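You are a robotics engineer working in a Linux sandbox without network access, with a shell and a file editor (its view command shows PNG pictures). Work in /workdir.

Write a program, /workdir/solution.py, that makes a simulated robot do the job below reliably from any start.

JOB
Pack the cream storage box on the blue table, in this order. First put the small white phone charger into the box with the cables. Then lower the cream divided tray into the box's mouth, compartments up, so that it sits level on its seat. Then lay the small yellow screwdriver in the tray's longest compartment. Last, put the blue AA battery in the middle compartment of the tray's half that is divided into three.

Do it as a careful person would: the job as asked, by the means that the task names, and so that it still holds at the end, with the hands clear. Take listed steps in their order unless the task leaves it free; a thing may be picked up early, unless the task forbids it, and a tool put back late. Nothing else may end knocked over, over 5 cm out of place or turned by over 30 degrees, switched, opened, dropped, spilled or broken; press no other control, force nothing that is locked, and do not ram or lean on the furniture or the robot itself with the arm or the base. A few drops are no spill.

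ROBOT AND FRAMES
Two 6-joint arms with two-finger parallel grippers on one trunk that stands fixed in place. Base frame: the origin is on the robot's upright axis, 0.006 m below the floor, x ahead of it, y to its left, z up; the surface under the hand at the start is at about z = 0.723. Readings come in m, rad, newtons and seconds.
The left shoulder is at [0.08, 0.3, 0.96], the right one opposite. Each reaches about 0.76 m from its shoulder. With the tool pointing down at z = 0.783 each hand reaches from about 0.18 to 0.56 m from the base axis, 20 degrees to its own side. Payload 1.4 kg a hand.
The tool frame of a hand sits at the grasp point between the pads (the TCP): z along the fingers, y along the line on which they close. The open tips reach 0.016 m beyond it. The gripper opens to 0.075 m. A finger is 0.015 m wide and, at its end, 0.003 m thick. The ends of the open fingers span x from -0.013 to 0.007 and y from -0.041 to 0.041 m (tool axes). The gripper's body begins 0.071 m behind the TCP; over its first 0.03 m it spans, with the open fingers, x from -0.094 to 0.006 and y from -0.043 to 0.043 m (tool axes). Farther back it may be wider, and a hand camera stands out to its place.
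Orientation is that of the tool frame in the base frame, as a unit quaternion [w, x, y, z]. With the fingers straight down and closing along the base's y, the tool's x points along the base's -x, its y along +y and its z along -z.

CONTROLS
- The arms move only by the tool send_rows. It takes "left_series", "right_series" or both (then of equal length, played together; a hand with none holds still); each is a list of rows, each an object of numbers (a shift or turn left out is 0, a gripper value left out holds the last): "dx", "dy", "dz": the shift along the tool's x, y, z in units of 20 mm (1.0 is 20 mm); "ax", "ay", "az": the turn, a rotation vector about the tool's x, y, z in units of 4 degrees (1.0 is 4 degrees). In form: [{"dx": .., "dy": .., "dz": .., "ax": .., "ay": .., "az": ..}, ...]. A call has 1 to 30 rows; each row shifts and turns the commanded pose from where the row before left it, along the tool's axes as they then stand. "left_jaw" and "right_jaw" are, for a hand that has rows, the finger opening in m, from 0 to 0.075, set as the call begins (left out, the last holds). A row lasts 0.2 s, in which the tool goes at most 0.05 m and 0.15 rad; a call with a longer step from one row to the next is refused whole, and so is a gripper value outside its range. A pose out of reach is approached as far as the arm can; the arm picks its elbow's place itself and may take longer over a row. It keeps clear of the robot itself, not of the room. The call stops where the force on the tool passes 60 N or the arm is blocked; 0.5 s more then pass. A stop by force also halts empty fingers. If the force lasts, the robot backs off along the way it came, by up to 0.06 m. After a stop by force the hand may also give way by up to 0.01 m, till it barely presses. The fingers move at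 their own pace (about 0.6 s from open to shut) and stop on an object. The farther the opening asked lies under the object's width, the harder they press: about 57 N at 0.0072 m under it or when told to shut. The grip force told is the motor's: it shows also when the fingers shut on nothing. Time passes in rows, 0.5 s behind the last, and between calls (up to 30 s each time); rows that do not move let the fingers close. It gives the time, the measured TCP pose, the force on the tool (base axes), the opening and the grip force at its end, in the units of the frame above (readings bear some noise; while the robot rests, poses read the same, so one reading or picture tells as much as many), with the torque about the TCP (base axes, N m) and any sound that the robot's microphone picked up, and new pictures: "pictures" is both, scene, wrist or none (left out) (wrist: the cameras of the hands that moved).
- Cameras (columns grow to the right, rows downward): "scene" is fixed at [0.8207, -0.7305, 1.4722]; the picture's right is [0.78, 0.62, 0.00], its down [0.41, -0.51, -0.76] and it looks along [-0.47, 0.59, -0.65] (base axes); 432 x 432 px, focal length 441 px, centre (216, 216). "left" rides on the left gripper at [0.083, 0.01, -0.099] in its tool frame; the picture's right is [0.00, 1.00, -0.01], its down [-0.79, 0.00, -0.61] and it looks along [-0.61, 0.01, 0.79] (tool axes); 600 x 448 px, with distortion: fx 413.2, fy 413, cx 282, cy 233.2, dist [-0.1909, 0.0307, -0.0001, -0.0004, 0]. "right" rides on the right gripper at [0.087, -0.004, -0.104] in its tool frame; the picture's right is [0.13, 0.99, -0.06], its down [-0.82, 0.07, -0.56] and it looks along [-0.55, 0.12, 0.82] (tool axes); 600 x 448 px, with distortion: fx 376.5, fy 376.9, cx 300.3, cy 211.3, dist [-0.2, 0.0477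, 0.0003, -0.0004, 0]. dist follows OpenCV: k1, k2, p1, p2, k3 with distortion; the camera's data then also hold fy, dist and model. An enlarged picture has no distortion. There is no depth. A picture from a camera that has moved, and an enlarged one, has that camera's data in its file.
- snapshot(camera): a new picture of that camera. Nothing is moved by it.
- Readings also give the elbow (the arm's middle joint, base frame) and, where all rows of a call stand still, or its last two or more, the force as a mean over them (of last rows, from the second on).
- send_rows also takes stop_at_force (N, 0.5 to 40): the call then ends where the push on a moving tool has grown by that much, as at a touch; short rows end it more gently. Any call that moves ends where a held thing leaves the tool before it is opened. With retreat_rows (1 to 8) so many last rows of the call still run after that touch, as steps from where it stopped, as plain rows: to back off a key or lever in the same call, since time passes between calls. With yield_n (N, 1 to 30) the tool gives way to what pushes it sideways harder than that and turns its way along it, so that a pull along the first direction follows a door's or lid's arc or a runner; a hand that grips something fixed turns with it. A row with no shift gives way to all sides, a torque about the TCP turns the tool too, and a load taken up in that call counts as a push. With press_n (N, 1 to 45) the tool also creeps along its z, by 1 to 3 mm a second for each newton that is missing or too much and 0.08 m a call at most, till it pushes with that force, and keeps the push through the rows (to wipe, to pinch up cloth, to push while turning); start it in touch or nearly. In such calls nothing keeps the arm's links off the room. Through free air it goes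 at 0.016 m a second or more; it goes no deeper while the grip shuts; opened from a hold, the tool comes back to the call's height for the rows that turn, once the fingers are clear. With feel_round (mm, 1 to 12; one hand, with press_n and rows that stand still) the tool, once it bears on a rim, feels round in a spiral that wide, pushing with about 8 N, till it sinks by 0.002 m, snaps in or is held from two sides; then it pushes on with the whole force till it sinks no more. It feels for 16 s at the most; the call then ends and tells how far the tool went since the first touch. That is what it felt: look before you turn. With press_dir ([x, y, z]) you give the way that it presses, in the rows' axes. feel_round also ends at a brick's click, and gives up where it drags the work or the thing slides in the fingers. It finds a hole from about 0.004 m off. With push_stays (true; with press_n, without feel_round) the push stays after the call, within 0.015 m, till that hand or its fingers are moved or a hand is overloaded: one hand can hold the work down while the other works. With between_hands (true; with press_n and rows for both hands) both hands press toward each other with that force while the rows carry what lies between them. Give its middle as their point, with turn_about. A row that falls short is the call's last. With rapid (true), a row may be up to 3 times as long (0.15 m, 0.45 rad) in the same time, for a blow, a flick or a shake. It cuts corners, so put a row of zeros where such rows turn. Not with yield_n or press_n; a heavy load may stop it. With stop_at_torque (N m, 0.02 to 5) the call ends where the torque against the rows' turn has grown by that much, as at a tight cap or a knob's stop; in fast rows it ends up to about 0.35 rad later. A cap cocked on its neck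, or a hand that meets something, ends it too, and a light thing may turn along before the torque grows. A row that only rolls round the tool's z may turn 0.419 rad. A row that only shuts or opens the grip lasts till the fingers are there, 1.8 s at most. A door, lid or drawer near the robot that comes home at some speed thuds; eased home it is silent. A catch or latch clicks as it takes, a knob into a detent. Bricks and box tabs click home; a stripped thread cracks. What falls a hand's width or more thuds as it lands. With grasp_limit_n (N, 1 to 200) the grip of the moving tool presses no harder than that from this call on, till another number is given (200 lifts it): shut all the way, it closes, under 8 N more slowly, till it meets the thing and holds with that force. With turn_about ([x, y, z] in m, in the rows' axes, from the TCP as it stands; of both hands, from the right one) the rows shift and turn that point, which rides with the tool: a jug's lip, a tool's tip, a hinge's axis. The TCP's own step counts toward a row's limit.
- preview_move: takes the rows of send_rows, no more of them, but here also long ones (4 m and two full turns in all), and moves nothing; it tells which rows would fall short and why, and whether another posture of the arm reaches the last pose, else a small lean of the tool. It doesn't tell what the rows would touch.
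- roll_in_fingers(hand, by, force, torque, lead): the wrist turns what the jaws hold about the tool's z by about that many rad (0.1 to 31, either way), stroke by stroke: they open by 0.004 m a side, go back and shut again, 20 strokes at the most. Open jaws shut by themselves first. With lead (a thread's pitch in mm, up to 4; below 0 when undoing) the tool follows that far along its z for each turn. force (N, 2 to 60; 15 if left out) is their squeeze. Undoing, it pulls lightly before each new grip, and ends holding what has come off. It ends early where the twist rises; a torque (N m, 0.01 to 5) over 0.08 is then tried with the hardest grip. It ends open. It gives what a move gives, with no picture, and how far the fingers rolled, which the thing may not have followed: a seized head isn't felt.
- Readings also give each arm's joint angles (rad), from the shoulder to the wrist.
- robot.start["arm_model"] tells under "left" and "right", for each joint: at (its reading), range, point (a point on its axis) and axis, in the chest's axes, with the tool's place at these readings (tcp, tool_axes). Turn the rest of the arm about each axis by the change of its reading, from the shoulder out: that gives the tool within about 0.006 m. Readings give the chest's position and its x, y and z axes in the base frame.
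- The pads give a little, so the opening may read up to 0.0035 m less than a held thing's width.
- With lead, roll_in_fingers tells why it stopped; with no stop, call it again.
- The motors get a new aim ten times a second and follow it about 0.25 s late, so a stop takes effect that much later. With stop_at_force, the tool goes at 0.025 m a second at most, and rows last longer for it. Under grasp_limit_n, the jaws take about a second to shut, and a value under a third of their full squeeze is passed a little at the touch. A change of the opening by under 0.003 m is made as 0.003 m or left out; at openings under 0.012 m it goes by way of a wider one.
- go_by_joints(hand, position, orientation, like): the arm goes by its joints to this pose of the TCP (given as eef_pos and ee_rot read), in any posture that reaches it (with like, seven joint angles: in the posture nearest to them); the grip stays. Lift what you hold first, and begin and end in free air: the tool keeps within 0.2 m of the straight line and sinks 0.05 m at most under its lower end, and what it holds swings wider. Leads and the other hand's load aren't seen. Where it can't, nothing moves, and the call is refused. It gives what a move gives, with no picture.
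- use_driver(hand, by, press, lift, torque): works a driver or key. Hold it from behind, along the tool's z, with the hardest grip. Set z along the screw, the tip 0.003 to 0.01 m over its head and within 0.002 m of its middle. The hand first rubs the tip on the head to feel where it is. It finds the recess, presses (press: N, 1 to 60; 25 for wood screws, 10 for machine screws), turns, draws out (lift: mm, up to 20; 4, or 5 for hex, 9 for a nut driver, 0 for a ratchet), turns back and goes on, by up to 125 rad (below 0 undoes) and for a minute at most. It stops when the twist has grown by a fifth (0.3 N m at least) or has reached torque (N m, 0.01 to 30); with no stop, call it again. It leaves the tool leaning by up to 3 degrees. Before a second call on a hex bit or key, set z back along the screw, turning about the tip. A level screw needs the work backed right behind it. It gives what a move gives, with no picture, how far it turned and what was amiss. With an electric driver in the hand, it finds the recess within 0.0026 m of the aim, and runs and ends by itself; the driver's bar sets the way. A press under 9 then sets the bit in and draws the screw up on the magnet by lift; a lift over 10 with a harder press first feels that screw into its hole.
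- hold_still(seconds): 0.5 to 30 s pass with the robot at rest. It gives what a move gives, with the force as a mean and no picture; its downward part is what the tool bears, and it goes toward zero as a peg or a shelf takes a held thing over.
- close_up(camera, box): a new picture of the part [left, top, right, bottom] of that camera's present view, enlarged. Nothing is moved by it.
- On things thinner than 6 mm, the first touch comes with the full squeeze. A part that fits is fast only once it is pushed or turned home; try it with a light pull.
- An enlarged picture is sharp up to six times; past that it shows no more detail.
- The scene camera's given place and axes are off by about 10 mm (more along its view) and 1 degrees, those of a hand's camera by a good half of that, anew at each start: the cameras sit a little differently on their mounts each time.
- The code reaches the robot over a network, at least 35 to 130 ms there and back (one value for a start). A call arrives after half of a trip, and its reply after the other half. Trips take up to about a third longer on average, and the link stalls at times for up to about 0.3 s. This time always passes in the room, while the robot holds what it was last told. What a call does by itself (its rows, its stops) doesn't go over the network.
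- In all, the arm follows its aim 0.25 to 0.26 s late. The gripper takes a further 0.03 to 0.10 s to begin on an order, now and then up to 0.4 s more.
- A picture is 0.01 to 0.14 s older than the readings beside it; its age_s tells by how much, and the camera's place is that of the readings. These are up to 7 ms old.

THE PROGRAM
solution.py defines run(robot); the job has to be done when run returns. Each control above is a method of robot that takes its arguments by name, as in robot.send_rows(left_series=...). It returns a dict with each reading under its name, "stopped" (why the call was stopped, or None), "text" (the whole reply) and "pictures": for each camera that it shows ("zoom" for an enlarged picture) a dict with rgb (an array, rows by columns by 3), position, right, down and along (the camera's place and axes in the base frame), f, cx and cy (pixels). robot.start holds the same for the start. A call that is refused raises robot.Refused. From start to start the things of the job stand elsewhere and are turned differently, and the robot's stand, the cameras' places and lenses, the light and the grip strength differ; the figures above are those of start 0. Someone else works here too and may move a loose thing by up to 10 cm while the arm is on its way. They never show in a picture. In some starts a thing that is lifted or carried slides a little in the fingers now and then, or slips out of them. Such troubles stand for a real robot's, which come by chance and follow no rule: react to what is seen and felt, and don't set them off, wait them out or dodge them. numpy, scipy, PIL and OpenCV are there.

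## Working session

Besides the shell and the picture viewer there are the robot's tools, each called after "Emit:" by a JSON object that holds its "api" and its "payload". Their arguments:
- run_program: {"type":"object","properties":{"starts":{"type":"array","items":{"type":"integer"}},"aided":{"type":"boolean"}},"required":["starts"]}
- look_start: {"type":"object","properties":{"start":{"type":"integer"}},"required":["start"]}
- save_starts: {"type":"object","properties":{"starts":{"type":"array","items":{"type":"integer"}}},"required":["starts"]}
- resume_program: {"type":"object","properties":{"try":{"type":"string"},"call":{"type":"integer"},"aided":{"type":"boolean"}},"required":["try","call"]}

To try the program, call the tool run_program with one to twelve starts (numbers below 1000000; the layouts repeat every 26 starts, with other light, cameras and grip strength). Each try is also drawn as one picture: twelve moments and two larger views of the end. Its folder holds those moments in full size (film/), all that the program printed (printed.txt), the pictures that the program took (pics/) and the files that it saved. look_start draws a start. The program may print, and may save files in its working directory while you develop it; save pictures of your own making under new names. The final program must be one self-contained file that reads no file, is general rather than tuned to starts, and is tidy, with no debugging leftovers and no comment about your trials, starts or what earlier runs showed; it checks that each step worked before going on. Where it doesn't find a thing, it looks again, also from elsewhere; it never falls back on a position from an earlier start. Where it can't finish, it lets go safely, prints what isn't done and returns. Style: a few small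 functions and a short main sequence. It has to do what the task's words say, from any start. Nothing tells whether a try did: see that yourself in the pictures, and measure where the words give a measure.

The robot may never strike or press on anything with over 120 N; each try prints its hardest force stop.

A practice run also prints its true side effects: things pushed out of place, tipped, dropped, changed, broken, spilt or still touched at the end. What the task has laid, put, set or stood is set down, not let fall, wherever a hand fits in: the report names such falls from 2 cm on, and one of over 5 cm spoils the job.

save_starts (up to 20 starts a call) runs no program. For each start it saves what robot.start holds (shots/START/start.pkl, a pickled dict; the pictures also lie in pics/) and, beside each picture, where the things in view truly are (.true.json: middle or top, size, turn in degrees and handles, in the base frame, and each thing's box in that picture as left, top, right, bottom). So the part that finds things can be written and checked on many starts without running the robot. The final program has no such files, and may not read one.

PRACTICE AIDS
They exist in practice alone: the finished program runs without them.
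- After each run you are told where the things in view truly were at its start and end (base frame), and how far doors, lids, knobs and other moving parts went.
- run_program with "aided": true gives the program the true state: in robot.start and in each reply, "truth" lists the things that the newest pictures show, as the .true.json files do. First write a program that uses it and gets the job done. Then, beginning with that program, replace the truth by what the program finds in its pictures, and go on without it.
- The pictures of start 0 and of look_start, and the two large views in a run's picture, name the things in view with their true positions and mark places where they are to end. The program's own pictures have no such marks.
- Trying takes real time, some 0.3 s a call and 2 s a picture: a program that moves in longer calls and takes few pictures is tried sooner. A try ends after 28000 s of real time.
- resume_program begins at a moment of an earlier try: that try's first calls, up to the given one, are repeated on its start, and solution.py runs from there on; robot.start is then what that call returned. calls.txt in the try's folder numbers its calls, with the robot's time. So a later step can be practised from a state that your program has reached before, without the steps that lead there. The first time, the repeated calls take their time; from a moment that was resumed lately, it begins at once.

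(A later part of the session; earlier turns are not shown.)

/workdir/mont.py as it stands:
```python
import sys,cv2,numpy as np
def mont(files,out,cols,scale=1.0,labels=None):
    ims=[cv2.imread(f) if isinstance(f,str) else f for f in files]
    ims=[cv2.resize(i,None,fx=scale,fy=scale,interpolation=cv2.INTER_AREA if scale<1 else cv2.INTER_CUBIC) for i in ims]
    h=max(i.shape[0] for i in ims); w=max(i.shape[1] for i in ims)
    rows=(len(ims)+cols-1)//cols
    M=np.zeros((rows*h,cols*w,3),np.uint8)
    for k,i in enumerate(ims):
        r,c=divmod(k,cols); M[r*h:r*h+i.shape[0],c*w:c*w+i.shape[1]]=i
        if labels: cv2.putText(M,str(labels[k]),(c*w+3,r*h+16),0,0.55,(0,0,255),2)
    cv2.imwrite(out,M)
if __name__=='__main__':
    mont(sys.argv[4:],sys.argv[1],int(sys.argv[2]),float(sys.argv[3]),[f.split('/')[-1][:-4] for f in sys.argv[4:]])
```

```bash
cd /workdir && cat parts/p4_model.py parts/p4b_things.py parts/p5_room.py; cat parts/x_exp.py parts/x_rec.py
```

```text
# ---------------------------------------------------------------- box and tray, found by their edges

def edges_of(outline, height, lip=0.0):
    """Rows of (point, direction to the bright side, depth of the lip) round an outline that is bright on its left."""
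    loop = np.r_[outline, outline[:1]] @ [1, 1j]
    run = np.r_[0, np.cumsum(np.abs(np.diff(loop)))]
    here, ahead = (np.interp(np.arange(0.0025, run[-1], 0.005) + lead, run, loop) for lead in (0, 1e-5))
    left = 1j * (ahead - here) / 1e-5
    return vector(here.real, here.imag, height, left.real, left.imag, 0, lip)


def rounded(half_x, half_y, radius, notch=0.0, notch_width=1.0):
    """A rounded rectangle, anticlockwise, with a notch in the middle of each short side."""
    arc, dip = np.linspace(0, np.pi / 2, 9), np.linspace(0, 0.03, 11)
    quarter = np.r_[np.c_[half_x - notch * np.exp(-(dip / notch_width) ** 2), dip],
                    np.c_[half_x - radius + radius * np.cos(arc), half_y - radius + radius * np.sin(arc)]]
    half = np.r_[quarter, (quarter * [-1, 1])[:0:-1]]
    return np.r_[half, -half]


def strip(x0, y0, x1, y1):
    return [(x0, y0), (x1, y0), (x1, y1), (x0, y1)]


# Proportions at scale 1. The frame of the box or tray is in the middle of its rim, x along the long side.
TABLE_HEIGHT, BOX_HEIGHT, TRAY_HEIGHT, FLANGE = 0.75, 0.16, 0.04, 0.004
CROSS_WALL, HALF_WALL, WALL_TOP, TRAY_FLOOR, CABLES = -0.0403, 0.057, -0.004, -0.037, -0.08
SMALLEST, LARGEST = 0.9, 1.1
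BOX_RIM = edges_of(rounded(0.132, 0.096, 0.032), 0)
TRAY_RIM = edges_of(rounded(0.1253, 0.0903, 0.031, 0.0142, 0.0122), 0, lip=0.0032)
TRAY_WALLS = np.r_[edges_of(rounded(0.1176, 0.0822, 0.0266, 0.0143, 0.0157)[::-1], 0),
                   edges_of(strip(-0.098, -0.0012, -0.025, 0.0012), WALL_TOP),
                   edges_of(strip(0.042, -0.0012, 0.098, 0.0012), WALL_TOP),
                   edges_of(strip(CROSS_WALL - 0.0012, -0.075, CROSS_WALL + 0.0012, 0.075), WALL_TOP),
                   edges_of(strip(HALF_WALL - 0.0012, 0.005, HALF_WALL + 0.0012, 0.075), WALL_TOP),
                   edges_of(strip(-0.0203, -0.0052, 0.0395, 0.0052), 0)]
BOX_EDGES = np.r_[BOX_RIM, edges_of(rounded(0.121, 0.085, 0.024)[::-1], 0)]
TRAY_EDGES = np.r_[TRAY_RIM, TRAY_WALLS]
SEATED_EDGES = np.r_[BOX_RIM - [0, 0, FLANGE, 0, 0, 0, 0], TRAY_WALLS]


def find_edges(view, model, frame, scale, reach):
    """For each model point: the picture's nearest clear edge, its normal, its clarity, and whether it is in view."""
    points = apply(frame, model[:, :3] * scale)
    inward = model[:, 3:6] @ frame[:3, :3].T
    pixels = view.project(points)
    along = view.project(points + 1e-3 * np.cross(inward, frame[:3, 2])) - pixels
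    normals = along[:, ::-1] * [1, -1] / (norm(along, axis=1, keepdims=True) + 1e-9)
    span = np.maximum(reach * view.focal[0] / norm(points - view.eye, axis=1), 1.5)[:, None]
    steps = np.arange(-np.ceil(span.max()) - 2, np.ceil(span.max()) + 2.1, 0.5)
    lines = pixels[:, None] + normals[:, None] * steps[:, None]
    usable = ndimage.minimum_filter1d(sample(view.usable, lines), 5) > 0.99
    slope = ndimage.gaussian_filter1d(sample(view.tone, lines), 1.2, order=1) * 2 * usable
    peaks = (slope >= ndimage.maximum_filter1d(slope, 5)) & (np.abs(steps) <= span)
    merit = np.tanh(slope / 0.05) * peaks * (1 - 0.5 * (steps / span) ** 2)
    rows, best = np.arange(len(model)), merit.argmax(1).clip(1, len(steps) - 2)
    low, mid, high = (slope[rows, best + k] for k in (-1, 0, 1))
    offset = steps[best] + np.clip(0.25 * (high - low) / np.maximum(2 * mid - low - high, 1e-6), -0.5, 0.5)
    clarity = np.clip((mid - 0.008) / 0.025, 0, 1) * (merit[rows, best] > 0)
    burnt_out = (sample(view.rgb, pixels - 2.5 * normals)[0].min(-1) > 235) & (clarity < 1)
    return pixels + normals * offset[:, None], normals, clarity, usable[:, len(steps) // 2] & ~burnt_out


def fit_edges(view, model, frame, scale, reaches=(0.012, 0.008, 0.005, 0.003, 0.002)):
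    """Moves a model onto the picture's edges: its frame, the share of it that matches and the share in view."""
    stiffness, model = np.array([20, 20, 20, 8, 8, 2]), model.copy()
    lip_shows = ((apply(inv(frame), view.eye) - model[:, :3] * scale) * model[:, 3:6]).sum(1) < 0
    model[:, 2] -= lip_shows * model[:, 6]
    for reach in reaches:
        found, normals, clarity, _ = find_edges(view, model, frame, scale, reach)
        width = max(0.3 * reach * view.focal[0] / norm(frame[:3, 3] - view.eye), 0.6)

        def misses(step):
            return ((view.project(apply(frame @ twist(step), model[:, :3] * scale)) - found) * normals).sum(1)

        step, start = np.zeros(6), misses(np.zeros(6))
        slopes = np.column_stack([(misses(1e-4 * unit) - start) / 1e-4 for unit in np.eye(6)])
        for spread in (3, 2, 1.5, 1, 1, 1):
            weighted = slopes.T * clarity / (1 + ((start + slopes @ step) / (width * spread)) ** 2) ** 2
            step = np.linalg.solve(weighted @ slopes + np.diag((stiffness * width) ** 2), -weighted @ start)
        frame = frame @ twist(step)
    _, _, clarity, seen = find_edges(view, model, frame, scale, 0.001)
    return frame, clarity[seen].sum() / max(seen.sum(), 1), seen.mean()


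def search_edges(view, model, plane, extent, scale, yaws):
    """Guesses (score, frame, scale) for where in a plane, round its origin, the model matches the picture's edges."""
    step, border = 0.003 * scale, 56
    pixels = view.project(level_grid(plane, extent + border * step, extent + border * step, step))
    tone, usable = sample(view.tone, pixels), cv2.erode(sample(view.usable, pixels), np.ones((3, 3)))
    slope = cv2.Sobel(tone, -1, 1, 0) + 1j * cv2.Sobel(tone, -1, 0, 1)
    strength = np.tanh(np.abs(slope) / 0.6) ** 2
    maps = [cv2.dilate(strength * np.cos(np.angle(slope) - way).clip(0) ** 6, np.ones((3, 3))) * usable
            + 0.35 * (1 - usable) for way in np.float32(np.arange(16) * np.pi / 8)]
    size, guesses = len(tone) - 2 * border, []
    for yaw in yaws:
        cells = np.rint(apply(turn("z", yaw), model[::3, :3] * scale)[:, :2] / step).astype(int) + border
        ways = np.rint((np.arctan2(model[::3, 4], model[::3, 3]) + yaw) * 8 / np.pi).astype(int) % 16
        score = sum(maps[way][y:y + size, x:x + size] for (x, y), way in zip(cells, ways))
        _, best, _, cell = cv2.minMaxLoc(cv2.blur(score, (3, 3)))
        guesses.append((best, plane @ pose(np.r_[np.array(cell) * step - extent, 0]) @ turn("z", yaw), scale))
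    return sorted(guesses, key=lambda guess: -guess[0])[:4]


# ---------------------------------------------------------------- small things, found by colour and shape

def disk(width):
    return cv2.getStructuringElement(cv2.MORPH_ELLIPSE, (width, width))


def warmth(rgb):
    """From about -0.6 for the blue table through 0 for grey to 0.7 for yellow."""
    return (rgb[..., :2].mean(-1) - rgb[..., 2]) / (rgb.max(-1) + 10)


def is_blue(rgb):
    return (warmth(rgb) < -0.15) & (rgb[..., 2] > 30)


def is_white(rgb, ground, strict):
    return (warmth(rgb) > (-0.25, -0.08, -0.1)[strict]) & (warmth(rgb) < 0.3) & (rgb[..., 0] > (50, 75, 75)[strict])


def is_yellow(rgb, ground, strict):
    least = np.maximum(warmth(ground) + (0.13, 0.25, 0)[strict], (0.08, 0.2, 0.42)[strict])
    return (warmth(rgb) > least) & (rgb[..., 1] > 0.5 * rgb[..., 0] + 15)


def is_deep_blue(rgb, ground, strict):
    def violet(colour):
        return (colour[..., 2] - colour[..., 1]) / (np.ptp(colour, axis=-1) + 5)

    dark_blue = is_blue(rgb) & (warmth(rgb) < -0.22) & (rgb[..., 1] < (2, 2, 0.68)[strict] * ground[..., 1])
    on_blue = dark_blue & (violet(rgb) > violet(ground) + (0.055, 0.09, 0.1)[strict])
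    return np.where(is_blue(ground), on_blue, warmth(rgb) < warmth(ground) - (0.2, 0.35, 0.5)[strict])


class Thing:
    """A body with its long axis along x, and thin metal parts (the tail) at its +x end."""

    def __init__(self, name, colour, size, squareness, tail):
        self.name, self.colour, self.tail = name, colour, np.array(tail, float)
        self.length, self.width, self.height = size
        angles = np.arange(16) * np.pi / 8
        ring = np.c_[np.cos(angles), np.sin(angles)]
        ring = np.sign(ring) * np.abs(ring) ** (1 / squareness) * size[1:] / 2
        self.body = np.array([(end * self.length / 2, y, z) for end in (-1, 1) for y, z in ring])
        spine = np.linspace(-0.5, 0.5, 6) * (self.length - 0.7 * self.height)
        self.balls = np.r_[vector(spine, 0, 0, self.height / 2), vector(*self.tail.T, 0.002)]
        self.middle = (self.tail[:, 0].max() - self.length / 2) / 2
        self.points = np.r_[self.body[::2], self.tail]  #D


CHARGER = Thing("charger", is_white, (0.032, 0.026, 0.022), 2.2,
                [(x, y, 0) for x in np.linspace(0.021, 0.032, 4) for y in (-0.0095, 0.0095)])
SCREWDRIVER = Thing("screwdriver", is_yellow, (0.046, 0.0115, 0.0115), 1,
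                    [(x, 0, 0) for x in np.linspace(0.03, 0.071, 8)])
BATTERY = Thing("battery", is_deep_blue, (0.039, 0.014, 0.014), 1,
                [(x, y, 0.003) for x in (0.024, 0.028) for y in (-0.003, 0.003)])
WAYS = np.c_[np.cos(np.arange(24) * np.pi / 12), np.sin(np.arange(24) * np.pi / 12)]


def match_outline(view, thing, outline, level, metal_at, likely_yaw):
    """The misfit of the thing's shape to a blob's outline, and the frame in which it is least."""
    def seen_on_level(points):
        return (view.eye + (points - view.eye) * (level - view.eye[2]) / (points[..., 2:] - view.eye[2]))[..., :2]

    yaw, size = (grid.ravel() for grid in np.meshgrid(np.radians(np.arange(0, 360, 2)), np.arange(0.7, 1.3, 0.04)))
    frames = pose(np.r_[outline.mean(0), level]) @ turn("z", yaw)
    resize = pose(rotation=size[:, None, None] * np.eye(3))
    bounds = (outline @ WAYS.T).max(0) + 0.0005
    excess = bounds - (seen_on_level(apply(frames @ resize, thing.body)) @ WAYS.T).max(1)
    shift = excess @ WAYS / 12
    excess -= shift @ WAYS.T
    frames = shifted(frames, vector(*shift.T, 0))
    tail = seen_on_level(apply(frames @ resize, thing.tail))
    shows = (tail @ WAYS.T - bounds).max(-1) > 0.001
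    metal = (metal_at(tail) * shows).sum(1) / (shows.sum(1) + 1)
    misfit = excess.std(1) / 0.001 + np.abs(excess.mean(1)) / 0.002 + ((size - 1) / 0.2) ** 2 + 2 * (1 - metal)
    grazing = (norm(view.eye - frames[0, :3, 3]) / (view.eye[2] - level)) ** 2
    best = np.argmin(misfit + 0.6 * grazing * (np.cos(yaw - likely_yaw) < 0.7))
    return misfit[best], frames[best]


def blobs_of(thing, top, ground):
    """Hull and filled share of each blob of the thing's colour and rough size in a top view with 1 mm pixels."""
    for strict in (0, 1, 2):
        mask = cv2.morphologyEx(np.uint8(thing.colour(top, ground, strict)), cv2.MORPH_OPEN, disk(3))
        mask = cv2.morphologyEx(mask, cv2.MORPH_CLOSE, disk(1 if thing is CHARGER else (11, 11, 25)[strict]))
        mask = cv2.morphologyEx(mask, cv2.MORPH_OPEN, disk(2 * int(thing.width * 250) + 1))
        for contour in cv2.findContours(mask, cv2.RETR_LIST, cv2.CHAIN_APPROX_NONE)[0]:
            hull = cv2.convexHull(contour)
            if 0.3 < cv2.contourArea(hull) * 1e-6 / (thing.length * thing.width) < 4:
                yield hull[:, 0], cv2.contourArea(contour) / cv2.contourArea(hull)


def find_thing(view, thing, centre, extent, likely_yaw, on_table):
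    """Candidates (misfit, frame) for a thing that lies on a level floor within extent of centre, best first."""
    level = centre[2] + thing.height / 2
    grid = level_grid(pose([centre[0], centre[1], level]), extent, extent, 0.001)
    pixels = view.project(grid)
    top, usable = sample(cv2.GaussianBlur(view.rgb, (0, 0), 0.7), pixels), sample(view.usable, pixels) > 0.99
    bare = usable & (is_blue(top) == on_table)
    if not bare.any():
        return []
    top[~usable] = usual = np.median(top[bare], axis=0)
    ground = np.float32(cv2.medianBlur(np.uint8(np.where(bare[..., None], top, usual)), 51))
    metal = cv2.dilate(np.clip(((top - ground)[..., 0] * (1 if on_table else -1) - 10) / 40, 0, 1), disk(3))
    plain, vivid = np.where(usable, bare, 0.5), thing.colour(top, ground, 2)
    found = []
    for hull, filled in blobs_of(thing, top, ground):
        misfit, frame = match_outline(view, thing, grid[hull[:, 1], hull[:, 0], :2], level,
                                      lambda places: sample(metal, (places - grid[0, 0, :2]) * 1000), likely_yaw)
        inside = cv2.fillConvexPoly(np.zeros(usable.shape, np.uint8), hull, 1)
        around = cv2.dilate(inside, np.ones((17, 17))) > cv2.dilate(inside, np.ones((5, 5)))
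        flaws = shortfall(np.array([vivid[inside > 0].mean(), filled, plain[around].mean()]), [0.25, 0.85, 0.85])
        found.append((misfit + flaws @ [20, 8, 8], frame))
    return sorted(found, key=lambda candidate: candidate[0])

# ---------------------------------------------------------------- free space

def outline_distance(points, half_x, half_y, radius):
    x, y = np.abs(points[..., 0]) - half_x + radius, np.abs(points[..., 1]) - half_y + radius
    return corner_distance(x, y) - radius


def corner_distance(a, b):
    """Signed distance to the region where both a and b are below zero."""
    return np.hypot(np.maximum(a, 0), np.maximum(b, 0)) + np.minimum(np.maximum(a, b), 0)


def box_distance(local, berth):
    """The box is a tapering wall with a lip round its mouth and a grip at each end; outside it is given a berth."""
    z = local[..., 2]
    inner = outline_distance(local, 0.121, 0.085, 0.028) - 0.09 * np.minimum(z, 0)
    lip = np.minimum(inner - 0.011, outline_distance(local, 0.142, 0.04, 0.005))
    return np.minimum(corner_distance(np.maximum(-inner, inner - 0.003 - berth), z),
                      corner_distance(np.maximum(-inner, lip - berth), np.abs(z + 0.018) - 0.018))


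def tray_distance(local):
    x, y, z = np.moveaxis(local, -1, 0)
    taper = 0.3 * np.clip(-z, 0, TRAY_HEIGHT)
    inner = outline_distance(local, 0.117 - taper - 0.014 * np.exp(-(y / 0.016) ** 2), 0.082 - taper, 0.026)
    walls = np.minimum(np.minimum(np.abs(y), np.abs(x - CROSS_WALL)), np.hypot(x - HALF_WALL, np.minimum(y, 0)))
    handle = corner_distance(np.abs(x - 0.01) - 0.03, np.hypot(y, z + 0.003) - 0.0055)
    return np.min([corner_distance(np.abs(inner - 0.004) - 0.004, z), handle,
                   corner_distance(np.maximum(walls - 0.001, inner), z - WALL_TOP)], axis=0)


class Room:
    """What is known of the workplace: its scale, the table's height, and where things were last seen."""

    def __init__(self):
        self.scale, self.table, self.berth, self.setbacks = LARGEST, TABLE_HEIGHT * LARGEST, 0.005, 0
        self.box, self.tray, self.places = None, None, {}

    def distance(self, points):
        """From each point to the robot's shoulder plate or the walls of the box and tray, whichever is nearest."""
        if self.box is None:
            return points[..., 2] - self.table - BOX_HEIGHT * self.scale
        nearest = corner_distance(points[..., 0] - 0.125, points[..., 2] - 0.9)
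        for frame, measure in ((self.box, lambda local: box_distance(local, self.berth)), (self.tray, tray_distance)):
            if frame is not None:
                nearest = np.minimum(nearest, measure(apply(inv(frame), points) / self.scale) * self.scale)
        return nearest

    def above(self, tool, height):
        """The pose from which to come down to another: over it, and out from under the box's lip."""
        local, core = apply(inv(self.box), tool[..., :3, 3]), np.array([0.1, 0.064, 1]) * self.scale
        away = (local - np.clip(local, -core, core)) @ self.box[:3, :3].T
        gap = norm(away, axis=-1, keepdims=True) + 0.001
        sidestep = np.clip(0.12 - gap, 0, 0.03) * (tool[..., 2, 3:] < self.table + 0.045)
        return shifted(tool, height * UP + away / gap * sidestep)


# Parts of the hand as balls: rows of x, y, z and radius in the tool frame.
NOTHING = np.zeros((0, 4))
HAND = np.array([(x, y, -0.081, 0.01) for x in np.linspace(-0.086, -0.002, 5) for y in np.linspace(-0.037, 0.037, 4)]
                + [(-0.044, 0, z, 0.036) for z in (-0.115, -0.14, -0.17)] + [(-0.08, 0, -0.11, 0.02)]
                + [(x, 0, -0.108, 0.011) for x in (0.01, 0.03, 0.05, 0.07)] + [(0.089, 0, -0.109, 0.021)])
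ROUGH_HAND = np.array([(-0.01, 0, -0.02), (-0.06, 0, -0.07), (-0.044, 0, -0.13), (0.06, 0, -0.11)])
FINGER_RAIL = np.array([(x, y, z, 0) for x in (-0.094, 0) for y in np.linspace(-0.09, 0.09, 7) for z in (-0.066, -0.1)])
FINGERTIP, LIMB_RADIUS = 0.016, 0.055


def fingers(opening):
    """The outlines of both fingers' outer faces."""
    z = np.r_[np.linspace(-0.064, FINGERTIP, 19), FINGERTIP, np.linspace(FINGERTIP, -0.064, 12)]
    x = np.r_[np.interp(z[:19], [-0.064, -0.04, -0.008, FINGERTIP], [-0.085, -0.05, -0.018, -0.005]), 0, [0.006] * 12]
    y = opening / 2 + np.interp(z, [-0.064, -0.02, FINGERTIP], [0.028, 0.012, 0.003])
    return np.r_[vector(x, y, z, 0), vector(x, -y, z, 0)]


def held(balls, grip):
    """A thing's balls in the tool frame, where grip is the tool's pose in the thing's frame."""
    return np.c_[apply(inv(grip), balls[:, :3]), balls[:, 3]]


def lowest(tool, balls):
    return (apply(tool, balls[:, :3])[..., 2] - balls[:, 3]).min(-1)


_follow, DROPPED, RNG = Arm.follow, [], np.random.default_rng()
def follow(self, route, pace):
    key = len(self.load)
    key = (key, round(self.load[0, 3], 4)) if key else None
    kind = None if key is None else "tray" if key[0] > 30 else "small"
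    if kind in DROP and pace == 0.035 and key not in DROPPED:
        DROPPED.append(key)
        _follow(self, route[:RNG.integers(8, 27)], pace)
        note("dropping", self.load_at)
        self.set_jaw(self.opening + 0.015)
        self.set_jaw(0)
    _follow(self, route, pace)
Arm.follow = follow
DROP = ["small"]


import pickle, time, traceback
NOTES = []
def note(kind, *items):
    if kind == "move":
        r = items[-1]; n = items[0]
        extra = [l for l in r["text"].split("\n") if not l.startswith(("left", "right", "time_s", "chest"))]
        items = items[:-1] + (r["time_s"], r[n + "_force"], r["stopped"], extra)
    if kind == "look":
        v = items[1]
        items = (items[0], dict(frame=v.frame, rgb=np.uint8(v.rgb), focal=v.focal, centre=v.centre, k1=v.k1, k2=v.k2, usable=np.uint8(v.usable))) + items[2:]
    NOTES.append((kind,) + items)
_run = run
def run(robot):
    t = time.process_time()
    try:
        _run(robot)
    except Exception:
        print(traceback.format_exc()[-700:])
    finally:
        print("cpu", round(time.process_time() - t), "looks", sum(n[0] == "look" for n in NOTES))
        pickle.dump(NOTES, open("log.pkl", "wb"))
```

```bash
cd /workdir && cat ed.py sm.py lv.py t18.py; ls runs | tail -20
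```

```text
def edit(p,*pairs):
    p='/workdir/parts/'+p; s=open(p).read()
    for a,b in pairs:
        assert s.count(a)==1,(p,a,s.count(a))
        s=s.replace(a,b)
    open(p,'w').write(s)
def between(p,a,b,new):
    p='/workdir/parts/'+p; s=open(p).read(); i=s.index(a); j=s.index(b,i) if b else len(s)
    open(p,'w').write(s[:i]+new+s[j:])
"""sm.py RUNGLOB: compact summary of runs"""
from lv import *
import os
def T_(n):
    t=n[6]
    if t is None: return {}
    return {x['name']:x for x in (t['things'] if isinstance(t,dict) else t)}
for r in [r for a in sys.argv[1:] for r in sorted(glob.glob('runs/'+a),key=lambda r:(r[:8],int(r.split('start')[1])))]:
    N=load(r[5:]); o=[]; T={}
    for i,n in enumerate(N):
        k=n[0]
        if k=='look': T.update(T_(n))
        if k=='survey':
            o.append('s%.3f/%.3f'%(n[3],n[4])+('/true%.3f'%(T['divided tray']['size'][0]/.25) if 'divided tray' in T else ''))
        if k=='grasp': o.append(f'{i}G{n[1][0]}'+(tl(n[2]) if n[1]=='tray' else 't%.0f'%(180-np.degrees(tilt_of(n[2]))) if n[2] is not None else '')+'c%.0f'%n[3])
        if k=='touch': o.append('z%+.0f'%((n[1]-n[2])*1000))
        if k=='between': o.append('(%.0f,%.0f)'%(n[1]*1000,n[2]*1000))
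        if k=='probe': o.append('probe%s%.0f'%('' if n[2] else '!',n[3]*1000))
        if k=='thing' and n[2] and n[2][0][0]<5.5: o.append('%s%.1f'%(n[1][0],n[2][0][0]))
        if k=='sight' and o and (n[3]<.8 or n[4]<.35): o.append(f'<{i}{n[1]} q{n[3]:.2f}/{n[4]:.2f}>')
        if k=='lined': o.append('L%.0f:%.0f/%.0f'%(n[2][2,3]*1000,n[3]*1000,np.degrees(tilt_of(n[2]))))
        if k=='seated': o.append('SEAT%.0f..%.0f'%(n[2]*1000,n[3]*1000))
        if k=='setback': o.append(f'**{i} {n[1]}**')
    lag=max(((norm((n[3]-n[4])[:3,3]),i) for i,n in enumerate(N) if n[0]=='move'))
    force=max(((norm(n[7]),i) for i,n in enumerate(N) if n[0]=='move'))
    c=T.get('phone charger'); st=T.get(SEAT)
    end=''
    if c and st:
        tray,box,sc=truth_frames(T)
        end='| ch %.0f tray dz%.0f '%((c['foot_top_z'][1]-st['top'][2])*1000,(tray-box)[2,3]*1000-4*sc)+' '.join(str((apply(inv(tray),T[k]['centre'])/sc*1000).round().astype(int).tolist()) for k in ('small screwdriver','aa battery') if k in T)
    if os.environ.get('Q'): o=[x[:60] for x in o if x[0] in '*' or x[:4] in ('SEAT','prob')]
    print(r[5:],' '.join(o),'| lag %.0f@%d F%.0f@%d'%(lag[0]*1000,lag[1],*force),end)
"""lv.py RUN [a:b] [m] -> list notes (m: with moves);  lv.py RUN pics i j k.. [scale=..] -> montage v/a.png of looks (note indices or a:b)"""
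from dev import *
def load(run): return pickle.load(open(glob.glob(f'/workdir/runs/{run}')[0]+'/log.pkl','rb'))
def mkview(d):
    v=View.__new__(View); v.__dict__.update(d); v.rgb=np.float32(d['rgb']); v.usable=np.float32(d['usable'])
    v.tone=np.sqrt(cv2.GaussianBlur(v.rgb.min(-1),(0,0),.7)+10)/4.5; return v
def fr(F): return 'None' if F is None else '[%.0f %.0f %.0f y%.0f t%.1f]'%(*F[:3,3]*1000,np.degrees(yaw_of(F)),np.degrees(tilt_of(F)))
def tl(F): return 'None' if F is None else '[%.0f %.0f %.0f h%.0f t%.0f]'%(*F[:3,3]*1000,np.degrees(np.arctan2(-F[0,1],F[1,1])),180-np.degrees(tilt_of(F)))
TH={t.name:t for t in (CHARGER,SCREWDRIVER,BATTERY)}
def text(n):
    k=n[0]
    if k=='move': return f"{n[1][0]} {n[2]}r {tl(n[3])} lag {((n[3]-n[4])[:3,3]*1000).round(1)} {np.degrees(apart(n[3],n[4])[1]):.1f} o{n[5]*1000:.1f} t{n[6]:.0f} {n[8] or ''} {' '.join(n[9])[:150]}"
    if k=='look': return f"LOOK {n[1][0]} {tl(n[3])}"
    if k=='sight': return f"  {n[1]} {fr(n[2])} q{n[3]:.2f} seen{n[4]:.2f} s{n[5]:.3f}"
    if k=='thing': return f"  {n[1]} "+' '.join(f'{m:.1f}{fr(F)}' for m,F in n[2][:1])
    return k+' '+' '.join(tl(x) if getattr(x,'shape',0)==(4,4) and x[2,2]<0 else fr(x) if getattr(x,'shape',0)==(4,4) else f'{x:.4g}' if isinstance(x,float) else str(np.round(x,3)) if isinstance(x,np.ndarray) else str(x) for x in n[1:])
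def picture(N,i):
    v=mkview(N[i][2]); items=[]
    for n in N[i+1:]:
        if n[0] in('look','move'): break
        if n[0]=='sight': items.append((apply(n[2],(BOX_EDGES if n[1]=='box' else TRAY_EDGES)[:,:3]*n[5]),(0,0,255) if n[1]=='box' else (0,160,0)))
        if n[0]=='thing' and n[2] and n[2][0][0]<6: items.append((apply(n[2][0][1],TH[n[1]].points),(255,0,255)))
    im=draw(v,items); c=cv2.findContours(np.uint8(v.usable<.5),cv2.RETR_LIST,cv2.CHAIN_APPROX_NONE)[0]; cv2.drawContours(im,c,-1,(0,200,255),1)
    return im
if __name__=='__main__':
    N=load(sys.argv[1]); A=sys.argv[2:]
    if A and A[0]=='pics':
        I=[i for a in A[1:] for i in (range(*map(int,a.split(':'))) if ':' in a else [int(a)]) if i<len(N) and N[i][0]=='look']
        cols=2 if len(I)<3 else 3 if len(I)<7 else 4 if len(I)<13 else 5
        mont([picture(N,i) for i in I],'v/a.png',cols,min(1,2.6/cols),[str(i) for i in I])
    else:
        a,b=next((map(int,x.split(':')) for x in A if ':' in x),(0,len(N))); out=''
        for i,n in list(enumerate(N))[a:b]:
            if n[0] in('move','place') and 'm' not in A: continue
            t=text(n); out+=t if t.startswith('  ') else f'\n{i} {t}'
        print(out)
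"""near-wall grasp planning"""
from lv import *
class R: pass
def world(s):
    st,T=shot(s); r=R(); r.start=st; room=Room(); L,Rt=Arm(r,'left',room),Arm(r,'right',room); L.other,Rt.other=Rt,L
    tray,box,sc=truth_frames(T); room.box,room.tray,room.scale,room.table=box,tray,sc,T['divided tray']['foot_top_z'][0]
    L.reading=tool_pose([.27,.42,1.08],.35,.27); return room,L,Rt,T
last={}
import dev
def nt(k,*a): last[k]=a
dev.note=nt
def show(arm,th,F):
    room=arm.room; spot=room.box@pose([0,0,CABLES if th is CHARGER else -.033]); out=''
    room.berth=.008
    for k in range(4):
        try:
            b=room.berth; t=plan_grasp(arm,th,F,spot,.03)
            return 'b%.0f c%.0f r%.0f l%.0f k%.0f'%(b*1000,last['grasp'][2],np.degrees(np.arcsin(t[2,1])),-np.degrees(np.arcsin(t[2,0])),np.degrees(wrap(yaw_of(inv(F)@t@turn('z',np.pi/2))+np.pi/2,np.pi)))
        except Setback: pass
    return 'none'
if __name__=='__main__':
    t=time.time()
    for s,th,p,y in ((20,CHARGER,(.431,-.217),202),(22,BATTERY,(.392,-.192),-21),(21,CHARGER,(.341,-.098),-109),(12,CHARGER,(.519,-.27),-119),(12,SCREWDRIVER,(.707,-.362),63),(11,CHARGER,(.603,-.279),-36),(7,CHARGER,(.483,-.119),130)):
        room,L,Rt,T=world(s); print(s,th.name,show(Rt,th,pose([*p,room.table+th.height/2])@turn('z',np.radians(y))))
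    room,L,Rt,T=world(22)
    for d in (.02,.01,0):
        print(d,[show(Rt,BATTERY,room.box@pose([0,(.096*room.scale+d)*-np.sign(room.box[1,1]),-.16*room.scale+.007])@turn('z',np.radians(y))) for y in (0,45,90,135)])
    print(time.time()-t)
013_start19
013_start21
013_start23
013_start25
014_start20
014_start22
014_start24
014_start25
014_start26
014_start27
014_start30
014_start47
015_start20
015_start22
015_start38
015_start47
016_start41
016_start42
016_start43
016_start44
```

```bash
cd /workdir && python sm.py '016_*' | cut -c1-1500; cat dev.py | head -60
```

```text
016_start41 s0.970/0.971/true0.972 s0.6 b1.4 c2.2 49Gct13c1 c0.6 c1.3 z-0 c3.1 (-7,-1) **80 it slipped out of the fingers** c3.1 c0.7 96Gt[-39 -25 -14 h90 t30]c4 L98:15/1 L78:4/0 L60:2/1 L45:4/1 L53:4/1 L49:2/0 L21:2/0 <170tray q0.71/0.99> SEAT-1..2 s-0.1 179Gst0c0 s-0.1 z+0 s0.6 (-2,0) **207 it slipped out of the fingers** s0.7 215Gst39c5 s0.1 z+0 (-1,2) s-1.5 b0.5 265Gbt0c0 b0.5 z+1 b1.5 (2,0) **293 it slipped out of the fingers** b5.3 b-0.9 305Gbt26c23 b-0.0 z+130 b4.7 (-9,-1) **327 the right arm was stopped: stopped in row 2 (right hand): the held thing left the tool; the commanded pose is now the measured one** b-1.2 335Gbt25c23 b-0.4 z+121 (2,-4) b-2.1 | lag 20@251 F14@228 | ch -25 tray dz1 [34, -43, -31] [5, 40, -30]
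016_start42 s0.933/0.934/true0.932 s0.9 b1.8 c5.3 c1.5 61Gct0c0 c0.2 z+1 c1.1 (-2,-0) **88 it slipped out of the fingers** c1.6 98Gct13c2 c0.6 z-0 c4.9 (-1,-3) probe0 probe-26 c0.0 171Gt[2 0 -13 h180 t30]c2 L96:3/1 L74:2/1 L58:2/0 L50:2/0 L22:2/0 SEAT-1..3 s0.2 241Gst25c2 s0.4 z+1 s1.0 (-1,-1) **269 it slipped out of the fingers** s0.3 277Gst38c3 s0.4 z-1 (2,0) s-2.2 b1.0 327Gbt0c0 b1.3 z+1 b2.7 (1,2) **354 it slipped out of the fingers** b1.9 363Gbt0c0 b1.4 z+1 b2.7 (-1,1) b-0.3 | lag 22@140 F15@111 | ch -23 tray dz0 [31, -30, -31] [13, 39, -31]
016_start43 s0.967/0.968/true0.964 c1.7 s0.8 b1.2 41Gct0c0 c0.2 c0.1 z+3 c1.1 (-1,-1) **72 it slipped out of the fingers** c1.4 82Gct25c3 c2.4 z+36 **94 the hand landed on something** c0.5 101Gct38c4 c3.4 c0.5 z-0 (1,2) probe-23 c-1.3 162Gt[55 25 -14 h-90 t30]c5 167Gt[55 25 -14 h-90 t30]c5 L89:12/1 L70:4/1 L46:8/1 L58:1/0 L48:1/0 L21:2/0 SEAT-4..-2 s0.4 247Gst0c0 s0.0 z-0 s0.8 (-2,2) **275 it slipped out of the fingers** s0.2 284Gst0c0 s0.2 z+0 s0.9 (-0,1) s-2.1 b0.2 336Gbt0c0 b0.5 z-1 b1.5 (-2,-0) **363 it slipped out of the fingers** b-1.7 | lag 24@91 F14@229 | ch -20 tray dz1 [34, -45, -31] [-10, 29, -29]
016_start44 s1.063/1.061/true1.052 c1.1 s0.8 b1.0 42Gct15c2 c0.3 z+4 c1.0 (-0,-0) **71 it slipped out of the fingers** c1.8 83Gct13c3 c0.3 z+6 c1.7 (1,-4) <111box q0.89/0.27> <115box q0.82/0.34> <120box q0.85/0.27> <125box q0.88/0.25> probe-26 c-0.8 164Gt[-43 -29 -17 h90 t35]c5 L113:20/4 L72:7/1 L57:2/1 L46:1/1 L18:1/0 SEAT0..3 s0.1 236Gst12c0 s-0.0 z-5 s0.7 (1,-1) **267 it slipped out of the fingers** s1.6 276Gst12c0 s-0.1 s-0.1 z-0 s0.6 (2,1) s-2.3 b0.4 342Gbt0c1 b0.3 z-0 b1.5 (0,1) **372 it slipped out of the fingers** b-1.2 384Gbt25c23 b-1.1 z+145 b5.4 (-14,-3) **403 the battery is not between the fingers** b-1.8 411Gbt38c45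 b-0.7 b-0.4 b2.4 425Gbt39c67 b1.3 431Gbt39c22 b0.5 z+142 (-15,-1) **448 the battery is not between the fingers** b-1.9 456Gbt14c51 b2.8 463Gbt16c20 b-1.8 469Gbt38c37 b0.2 b-0.5 z+153 **487 the hand landed on something** b-1.9 494Gbt14c53 b2.5 501Gbt16c21 b-1.8 507Gbt28c37 b-0.8 b-1.0 z+146 b4.8 (-15,2) **530 the battery is not between the fingers** b-1.8 537Gbt38c52 b-0.7 z+147 (-19,-3) **552 the battery is not between the fingers** b-1.9 560Gbt38c50 b1.3 z+148 (-21,-1) **576 the battery is not between the fingers** | lag 24@150 F16@290 | ch -20 tray dz-0 [28, -41, -31] [85, 36, -30]
import glob,pickle,json,time,sys
for _f in sorted(glob.glob('/workdir/parts/p*.py')): exec(compile(open(_f).read(),_f,'exec'))
from mont import mont
def note(*a): pass
np.set_printoptions(precision=4,suppress=True,linewidth=170)
SEAT="tray seat in the storage box's mouth"
def truth_frames(T):
    tr=T['divided tray']; s=tr['size'][0]/.25
    tray=pose(np.array(tr['centre'])+[0,0,.02*s])@turn('z',np.radians(tr['yaw']))
    box=pose(np.array(T[SEAT]['top'])+[0,0,.036*s])@turn('z',np.radians(T[SEAT]['yaw']+90))
    return tray,box,s
def draw(view,items,im=None,k=1):
    if im is None: im=cv2.resize(view.rgb.astype(np.uint8)[...,::-1].copy(),None,fx=k,fy=k,interpolation=cv2.INTER_CUBIC)
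    for pts,col in items:
        for p in view.project(pts):
            if np.abs(p).max()<5000: cv2.circle(im,(int(round((p[0]+.5)*k-.5)),int(round((p[1]+.5)*k-.5))),1,col,-1)
    return im
def shot(s):
    T={}
    for c in ['scene','left','right']:
        for t in json.load(open(f'/workdir/shots/{s}/pics/000_{c}.true.json'))['things']: T[t['name']]=t
    return pickle.load(open(f'/workdir/shots/{s}/start.pkl','rb')),T
def multi(v,M,F,s,r=.02,n=3):
    c=[fit_edges(v,M,shifted(F,[x,y,0]),s,(.016,.012,.008,.005,.003,.002,.002)) for x in np.linspace(-r,r,n) for y in np.linspace(-r,r,n)]
    return max(c,key=lambda a:a[1]*a[2]**.3)
```

```bash
cd /workdir && python lv.py 016_start44 374:450 m | cut -c1-170; python lv.py 016_start44 pics 376:450; python lv.py 016_start41 296:360 m | cut -c1-170
```

```text
374 r 4r [553 -109 1075 h-74 t26] lag [5.4 1.3 3.2] 1.4 o20.0 t371  
375 r 12r [455 -419 1004 h-110 t26] lag [ 1.7 -1.3 -6.1] 0.7 o74.9 t374  
376 r 1r [455 -419 1004 h-110 t26] lag [ 1.7 -1.2 -6.2] 0.7 o74.9 t375  
377 LOOK r [455 -419 1004 h-110 t26]  battery 8.2[732 -416 808 y-104 t0.0]
379 r 11r [528 -137 1023 h-95 t27] lag [-1.4 -2.7  2.5] 0.5 o74.9 t378  
380 r 1r [528 -136 1023 h-95 t27] lag [-1.3 -2.5  2.4] 0.5 o74.9 t379  
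381 LOOK r [528 -136 1023 h-95 t27]  battery -1.2[516 -118 939 y162 t0.0]
383 place battery [ 0.    -0.001  0.    -1.288  0.031 -0.029] 0.1464
384 grasp battery [513 -117 949 h-26 t25] 22.81
385 r 18r [512 -118 1002 h-26 t24] lag [-0.4 -1.7 -7.2] 0.9 o39.8 t385  
386 r 1r [512 -118 1002 h-26 t24] lag [-0.4 -1.7 -7.2] 0.9 o39.8 t386  
387 LOOK r [512 -118 1002 h-26 t24]  battery -1.1[526 -117 939 y162 t0.0]
389 r 2r [527 -115 1007 h-26 t26] lag [ 0.9 -0.9 -1.4] 0.3 o39.8 t388  
390 r 4r [522 -116 972 h-26 t24] lag [ 0.2 -1.5 -6.7] 1.0 o39.8 t389  
391 r 1r [523 -115 967 h-26 t25] lag [ 0.5 -1.  -5.7] 0.7 o39.8 t390  
392 r 1r [523 -115 963 h-26 t25] lag [ 0.5 -0.9 -3.7] 0.5 o39.8 t391  
393 r 1r [524 -115 962 h-26 t26] lag [ 1.3 -0.7  2.2] 0.8 o39.8 t391  
394 r 1r [523 -115 962 h-26 t26] lag [ 1.8 -0.2  7.7] 1.7 o39.8 t392  
395 r 1r [524 -115 962 h-26 t25] lag [ 2.8  0.2 13.2] 2.4 o39.5 t393  
396 r 1r [524 -116 961 h-26 t25] lag [ 4.   0.2 18.7] 2.8 o39.5 t394  
397 r 2r [524 -115 963 h-26 t26] lag [ 1.7 -0.9 -1.6] 0.2 o39.5 t395  
398 touch 0.9455 0.801
399 r 1r [524 -116 962 h-26 t26] lag [ 1.8 -1.2 -1.8] 0.2 o39.5 t396  
400 LOOK r [524 -116 962 h-26 t26]  battery 5.4[514 -114 953 y154 t0.0]
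402 between -0.01423 -0.002818
403 setback the battery is not between the fingers
404 r 5r [527 -116 1012 h-26 t27] lag [ 1.1 -0.6 -7.3] 0.6 o39.8 t397  
405 r 16r [474 -149 1124 h-96 t31] lag [ 0.2 -1.1 -5.9] 0.8 o74.9 t401  
406 r 1r [474 -149 1124 h-96 t31] lag [ 0.2 -1.1 -5.8] 0.8 o74.9 t402  
407 LOOK r [474 -149 1124 h-96 t31]  battery -1.8[521 -124 939 y164 t0.0]
409 place battery [-0.002  0.001  0.002 -0.898 -0.057 -0.167] 0.6178
410 place battery [ 0.001  0.003  0.001 -0.046 -0.08   0.212] 0.9803
411 grasp battery [517 -121 950 h-40 t38] 45.18
412 r 16r [530 -114 1004 h-40 t39] lag [ 0.4 -0.7 -8.5] 0.8 o39.8 t408  
413 r 1r [530 -114 1004 h-40 t39] lag [ 0.4 -0.9 -8.5] 0.8 o39.8 t408  
414 LOOK r [530 -114 1004 h-40 t39]  battery -0.7[529 -121 939 y172 t0.0]
416 r 4r [525 -119 1003 h-33 t38] lag [ 0.7 -1.  -6.4] 0.8 o39.8 t411  
417 r 1r [525 -119 1003 h-33 t38] lag [ 0.7 -1.  -6.4] 0.8 o39.8 t411  
418 LOOK r [525 -119 1003 h-33 t38]  battery -0.4[529 -120 939 y162 t0.0]
420 r 6r [538 -110 1011 h-41 t40] lag [-0.3 -1.8  2. ] 0.7 o39.8 t414  
421 r 1r [538 -110 1011 h-41 t40] lag [-0.3 -1.8  2.1] 0.7 o39.8 t415  
422 LOOK r [538 -110 1011 h-41 t40]  battery 2.4[535 -122 939 y-172 t0.0]
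424 place battery [-0.002  0.001  0.002 -0.898 -0.057 -0.167] 0.6178
425 grasp battery [530 -119 952 h-24 t39] 66.54
426 r 5r [530 -121 1012 h-24 t40] lag [ 0.8 -2.1  0.2] 0.6 o39.8 t418  
427 r 1r [530 -121 1013 h-25 t40] lag [ 1.1 -2.2  1.5] 0.7 o39.8 t418  
428 LOOK r [530 -121 1013 h-25 t40]  battery 1.3[531 -117 939 y156 t0.0]
430 place battery [-0.002  0.001  0.002 -0.898 -0.057 -0.167] 0.6178
431 grasp battery [526 -115 951 h-32 t39] 22.21
432 r 4r [526 -116 1005 h-32 t38] lag [-0.1 -0.4 -6.1] 1.0 o39.8 t421  
433 r 1r [526 -116 1005 h-32 t38] lag [-0.1 -0.6 -6.3] 1.0 o39.8 t422  
434 LOOK r [526 -116 1005 h-32 t38]  battery 0.5[531 -121 939 y162 t0.0]
436 r 3r [526 -119 1005 h-26 t38] lag [ 0.1 -0.1 -6. ] 0.6 o39.8 t424  
437 r 3r [526 -120 979 h-26 t38] lag [-0.  -0.5 -6.1] 0.6 o39.8 t425  
438 r 1r [525 -119 975 h-26 t39] lag [-0.5  0.1 -4.2] 0.4 o39.8 t426  
439 r 1r [526 -119 971 h-26 t39] lag [-0.1  0.3 -1.6] 0.2 o39.8 t427  
440 r 1r [526 -119 966 h-26 t39] lag [ 0.2  0.6 -1.1] 0.4 o39.8 t427  
441 r 1r [526 -119 963 h-26 t39] lag [0.9 1.1 2. ] 0.8 o39.8 t428  
442 r 1r [527 -119 962 h-26 t39] lag [2.5 1.8 7.4] 1.3 o39.5 t429  
443 r 1r [528 -119 962 h-26 t39] lag [ 4.4  2.  13. ] 2.5 o39.5 t430  
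444 r 1r [527 -118 962 h-26 t39] lag [ 6.  3. 19.] 3.7 o39.5 t430  
445 r 2r [526 -119 963 h-26 t39] lag [0.8 1.  3.7] 1.2 o39.8 t432  
446 touch 0.9434 0.801
447 between -0.01507 -0.001274
448 setback the battery is not between the fingers
449 r 5r [526 -120 1024 h-26 t40] lag [-0.2 -0.9  1.6] 0.5 o39.8 t433  

296 r 10r [484 -436 927 h-99 t26] lag [-2.  -0.1 -8.2] 0.8 o75.0 t302  
297 r 1r [484 -436 927 h-99 t26] lag [-2.  -0.  -8.4] 0.8 o75.0 t303  
298 LOOK r [484 -436 927 h-99 t26]  battery 5.3[781 -389 735 y174 t0.0]
300 r 8r [501 -221 931 h-76 t27] lag [-1.1 -1.9 -7.2] 0.6 o75.0 t306  
301 r 1r [501 -221 931 h-76 t27] lag [-1.2 -1.8 -7.2] 0.6 o75.0 t307  
302 LOOK r [501 -221 931 h-76 t27]  battery -0.9[482 -163 857 y168 t0.0]
304 place battery [ 0.    -0.     0.    -1.824 -0.002 -0.008] 0.001083
305 grasp battery [480 -160 870 h-44 t26] 23.26
306 r 13r [478 -160 924 h-44 t26] lag [-1.1 -0.4 -6. ] 0.8 o40.0 t311  
307 r 1r [478 -160 924 h-44 t25] lag [-1.1 -0.4 -6.2] 0.9 o40.0 t312  
308 LOOK r [478 -160 924 h-44 t25]  battery -0.0[483 -167 857 y168 t0.0]
310 r 1r [479 -162 924 h-44 t25] lag [-1.8  1.4 -6.2] 0.9 o40.0 t314  
311 r 3r [481 -162 899 h-44 t26] lag [-1.3  3.2 -4.9] 0.8 o40.0 t315  
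312 r 1r [480 -163 892 h-44 t26] lag [-1.5  3.6 -5.7] 0.9 o40.0 t316  
313 r 1r [481 -165 888 h-44 t26] lag [-1.3  2.4 -4.1] 0.6 o40.0 t317  
314 r 1r [482 -164 885 h-44 t26] lag [-0.3  2.3 -1.3] 0.3 o40.0 t318  
315 r 1r [480 -164 884 h-44 t26] lag [-0.3  1.2  4. ] 0.4 o40.0 t319  
316 r 1r [482 -164 880 h-44 t26] lag [0.9 0.6 5.7] 1.0 o40.0 t320  
317 r 1r [482 -164 878 h-44 t26] lag [ 2.   0.4 10.3] 1.4 o40.0 t320  
318 r 1r [482 -164 878 h-44 t26] lag [ 3.4  0.1 15.8] 1.9 o39.8 t321  
319 r 1r [482 -164 878 h-44 t26] lag [1.2 0.8 6.3] 0.9 o39.8 t322  
320 touch 0.8587 0.7283
321 r 1r [482 -164 878 h-44 t26] lag [1.1 1.  6.3] 0.8 o39.8 t323  
322 LOOK r [482 -164 878 h-44 t26]  battery 4.7[474 -160 866 y174 t0.0]
324 between -0.009025 -0.001317
325 r 1r [482 -164 875 h-44 t26] lag [1.2 0.4 4.7] 1.0 o19.0 t324  
326 r 4r [485 -164 881 h-44 t27] lag [0. 0. 0.] 0.0 o0.0 t326 stopped in row 2 (right hand): the held thing left the tool; the commanded pose is now the measured one stop
327 setback the right arm was stopped: stopped in row 2 (right hand): the held thing left the tool; the commanded pose is now the measured one
328 r 4r [485 -164 881 h-44 t27] lag [ 0.1  0.2 -0.1] 0.0 o20.0 t328  
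329 r 5r [484 -165 935 h-44 t27] lag [-1.2 -1.4 -6.3] 0.9 o20.0 t329  
330 r 14r [453 -194 1049 h-87 t26] lag [ 1.8 -0.7 -5.7] 0.8 o75.0 t333  
331 r 1r [453 -194 1049 h-87 t26] lag [ 1.9 -0.6 -5.9] 0.8 o75.0 t334  
332 LOOK r [453 -194 1049 h-87 t26]  battery -1.2[480 -168 857 y146 t0.0]
334 place battery [ 0.    -0.     0.    -1.824 -0.002 -0.008] 0.001083
335 grasp battery [479 -165 869 h-74 t25] 23.5
336 r 11r [478 -166 929 h-74 t25] lag [-1.  -1.2  0.8] 0.7 o40.0 t338  
337 r 1r [478 -166 930 h-74 t25] lag [-0.9 -1.2  1. ] 0.7 o40.0 t339  
338 LOOK r [478 -166 930 h-74 t25]  battery -0.4[483 -168 857 y152 t0.0]
340 r 3r [482 -166 926 h-69 t25] lag [ 0.8 -0.6 -3. ] 0.9 o40.0 t341  
341 r 4r [481 -165 896 h-68 t25] lag [ 1.1 -0.6 -3.2] 0.7 o40.0 t342  
342 r 1r [480 -165 890 h-68 t25] lag [ 0.5 -0.6 -3.4] 0.7 o40.0 t343  
343 r 1r [482 -164 888 h-68 t25] lag [ 1.4 -0.   0.7] 0.6 o40.0 t344  
344 r 1r [482 -165 888 h-68 t26] lag [2.4 0.3 6.2] 0.8 o40.0 t345  
345 r 1r [480 -166 881 h-68 t26] lag [ 1.9 -0.8  5.4] 0.7 o40.0 t346  
346 r 1r [481 -165 876 h-68 t25] lag [ 2.4 -1.   6.7] 0.8 o40.0 t347  
347 r 1r [482 -164 873 h-68 t25] lag [4.  0.2 9.2] 1.2 o40.0 t348  
348 r 1r [484 -163 869 h-68 t25] lag [ 6.7  2.3 11.6] 2.1 o40.0 t349  
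349 r 1r [484 -164 868 h-68 t25] lag [10.1  3.5 16.5] 3.0 o40.0 t349  
350 r 1r [484 -162 868 h-68 t25] lag [ 6.9  3.  12.5] 2.2 o40.0 t350  
351 touch 0.8493 0.7283
352 r 1r [484 -163 868 h-68 t25] lag [ 7.1  2.3 12.8] 2.2 o40.0 t351  
353 LOOK r [484 -163 868 h-68 t25]  battery 6.8[493 -180 856 y-176 t0.0]
355 between 0.001597 -0.003723
356 r 1r [482 -164 867 h-68 t25] lag [ 4.7  1.5 12.6] 1.7 o19.0 t352  
357 r 4r [482 -163 868 h-68 t25] lag [ 5.6  1.8 13.2] 1.9 o13.5 t354  
358 r 6r [480 -164 920 h-68 t25] lag [-2.4 -0.5 -8.1] 1.3 o13.5 t356  
359 place battery [-0.     0.     0.    -1.372  0.002 -0.004] 0.003606
```

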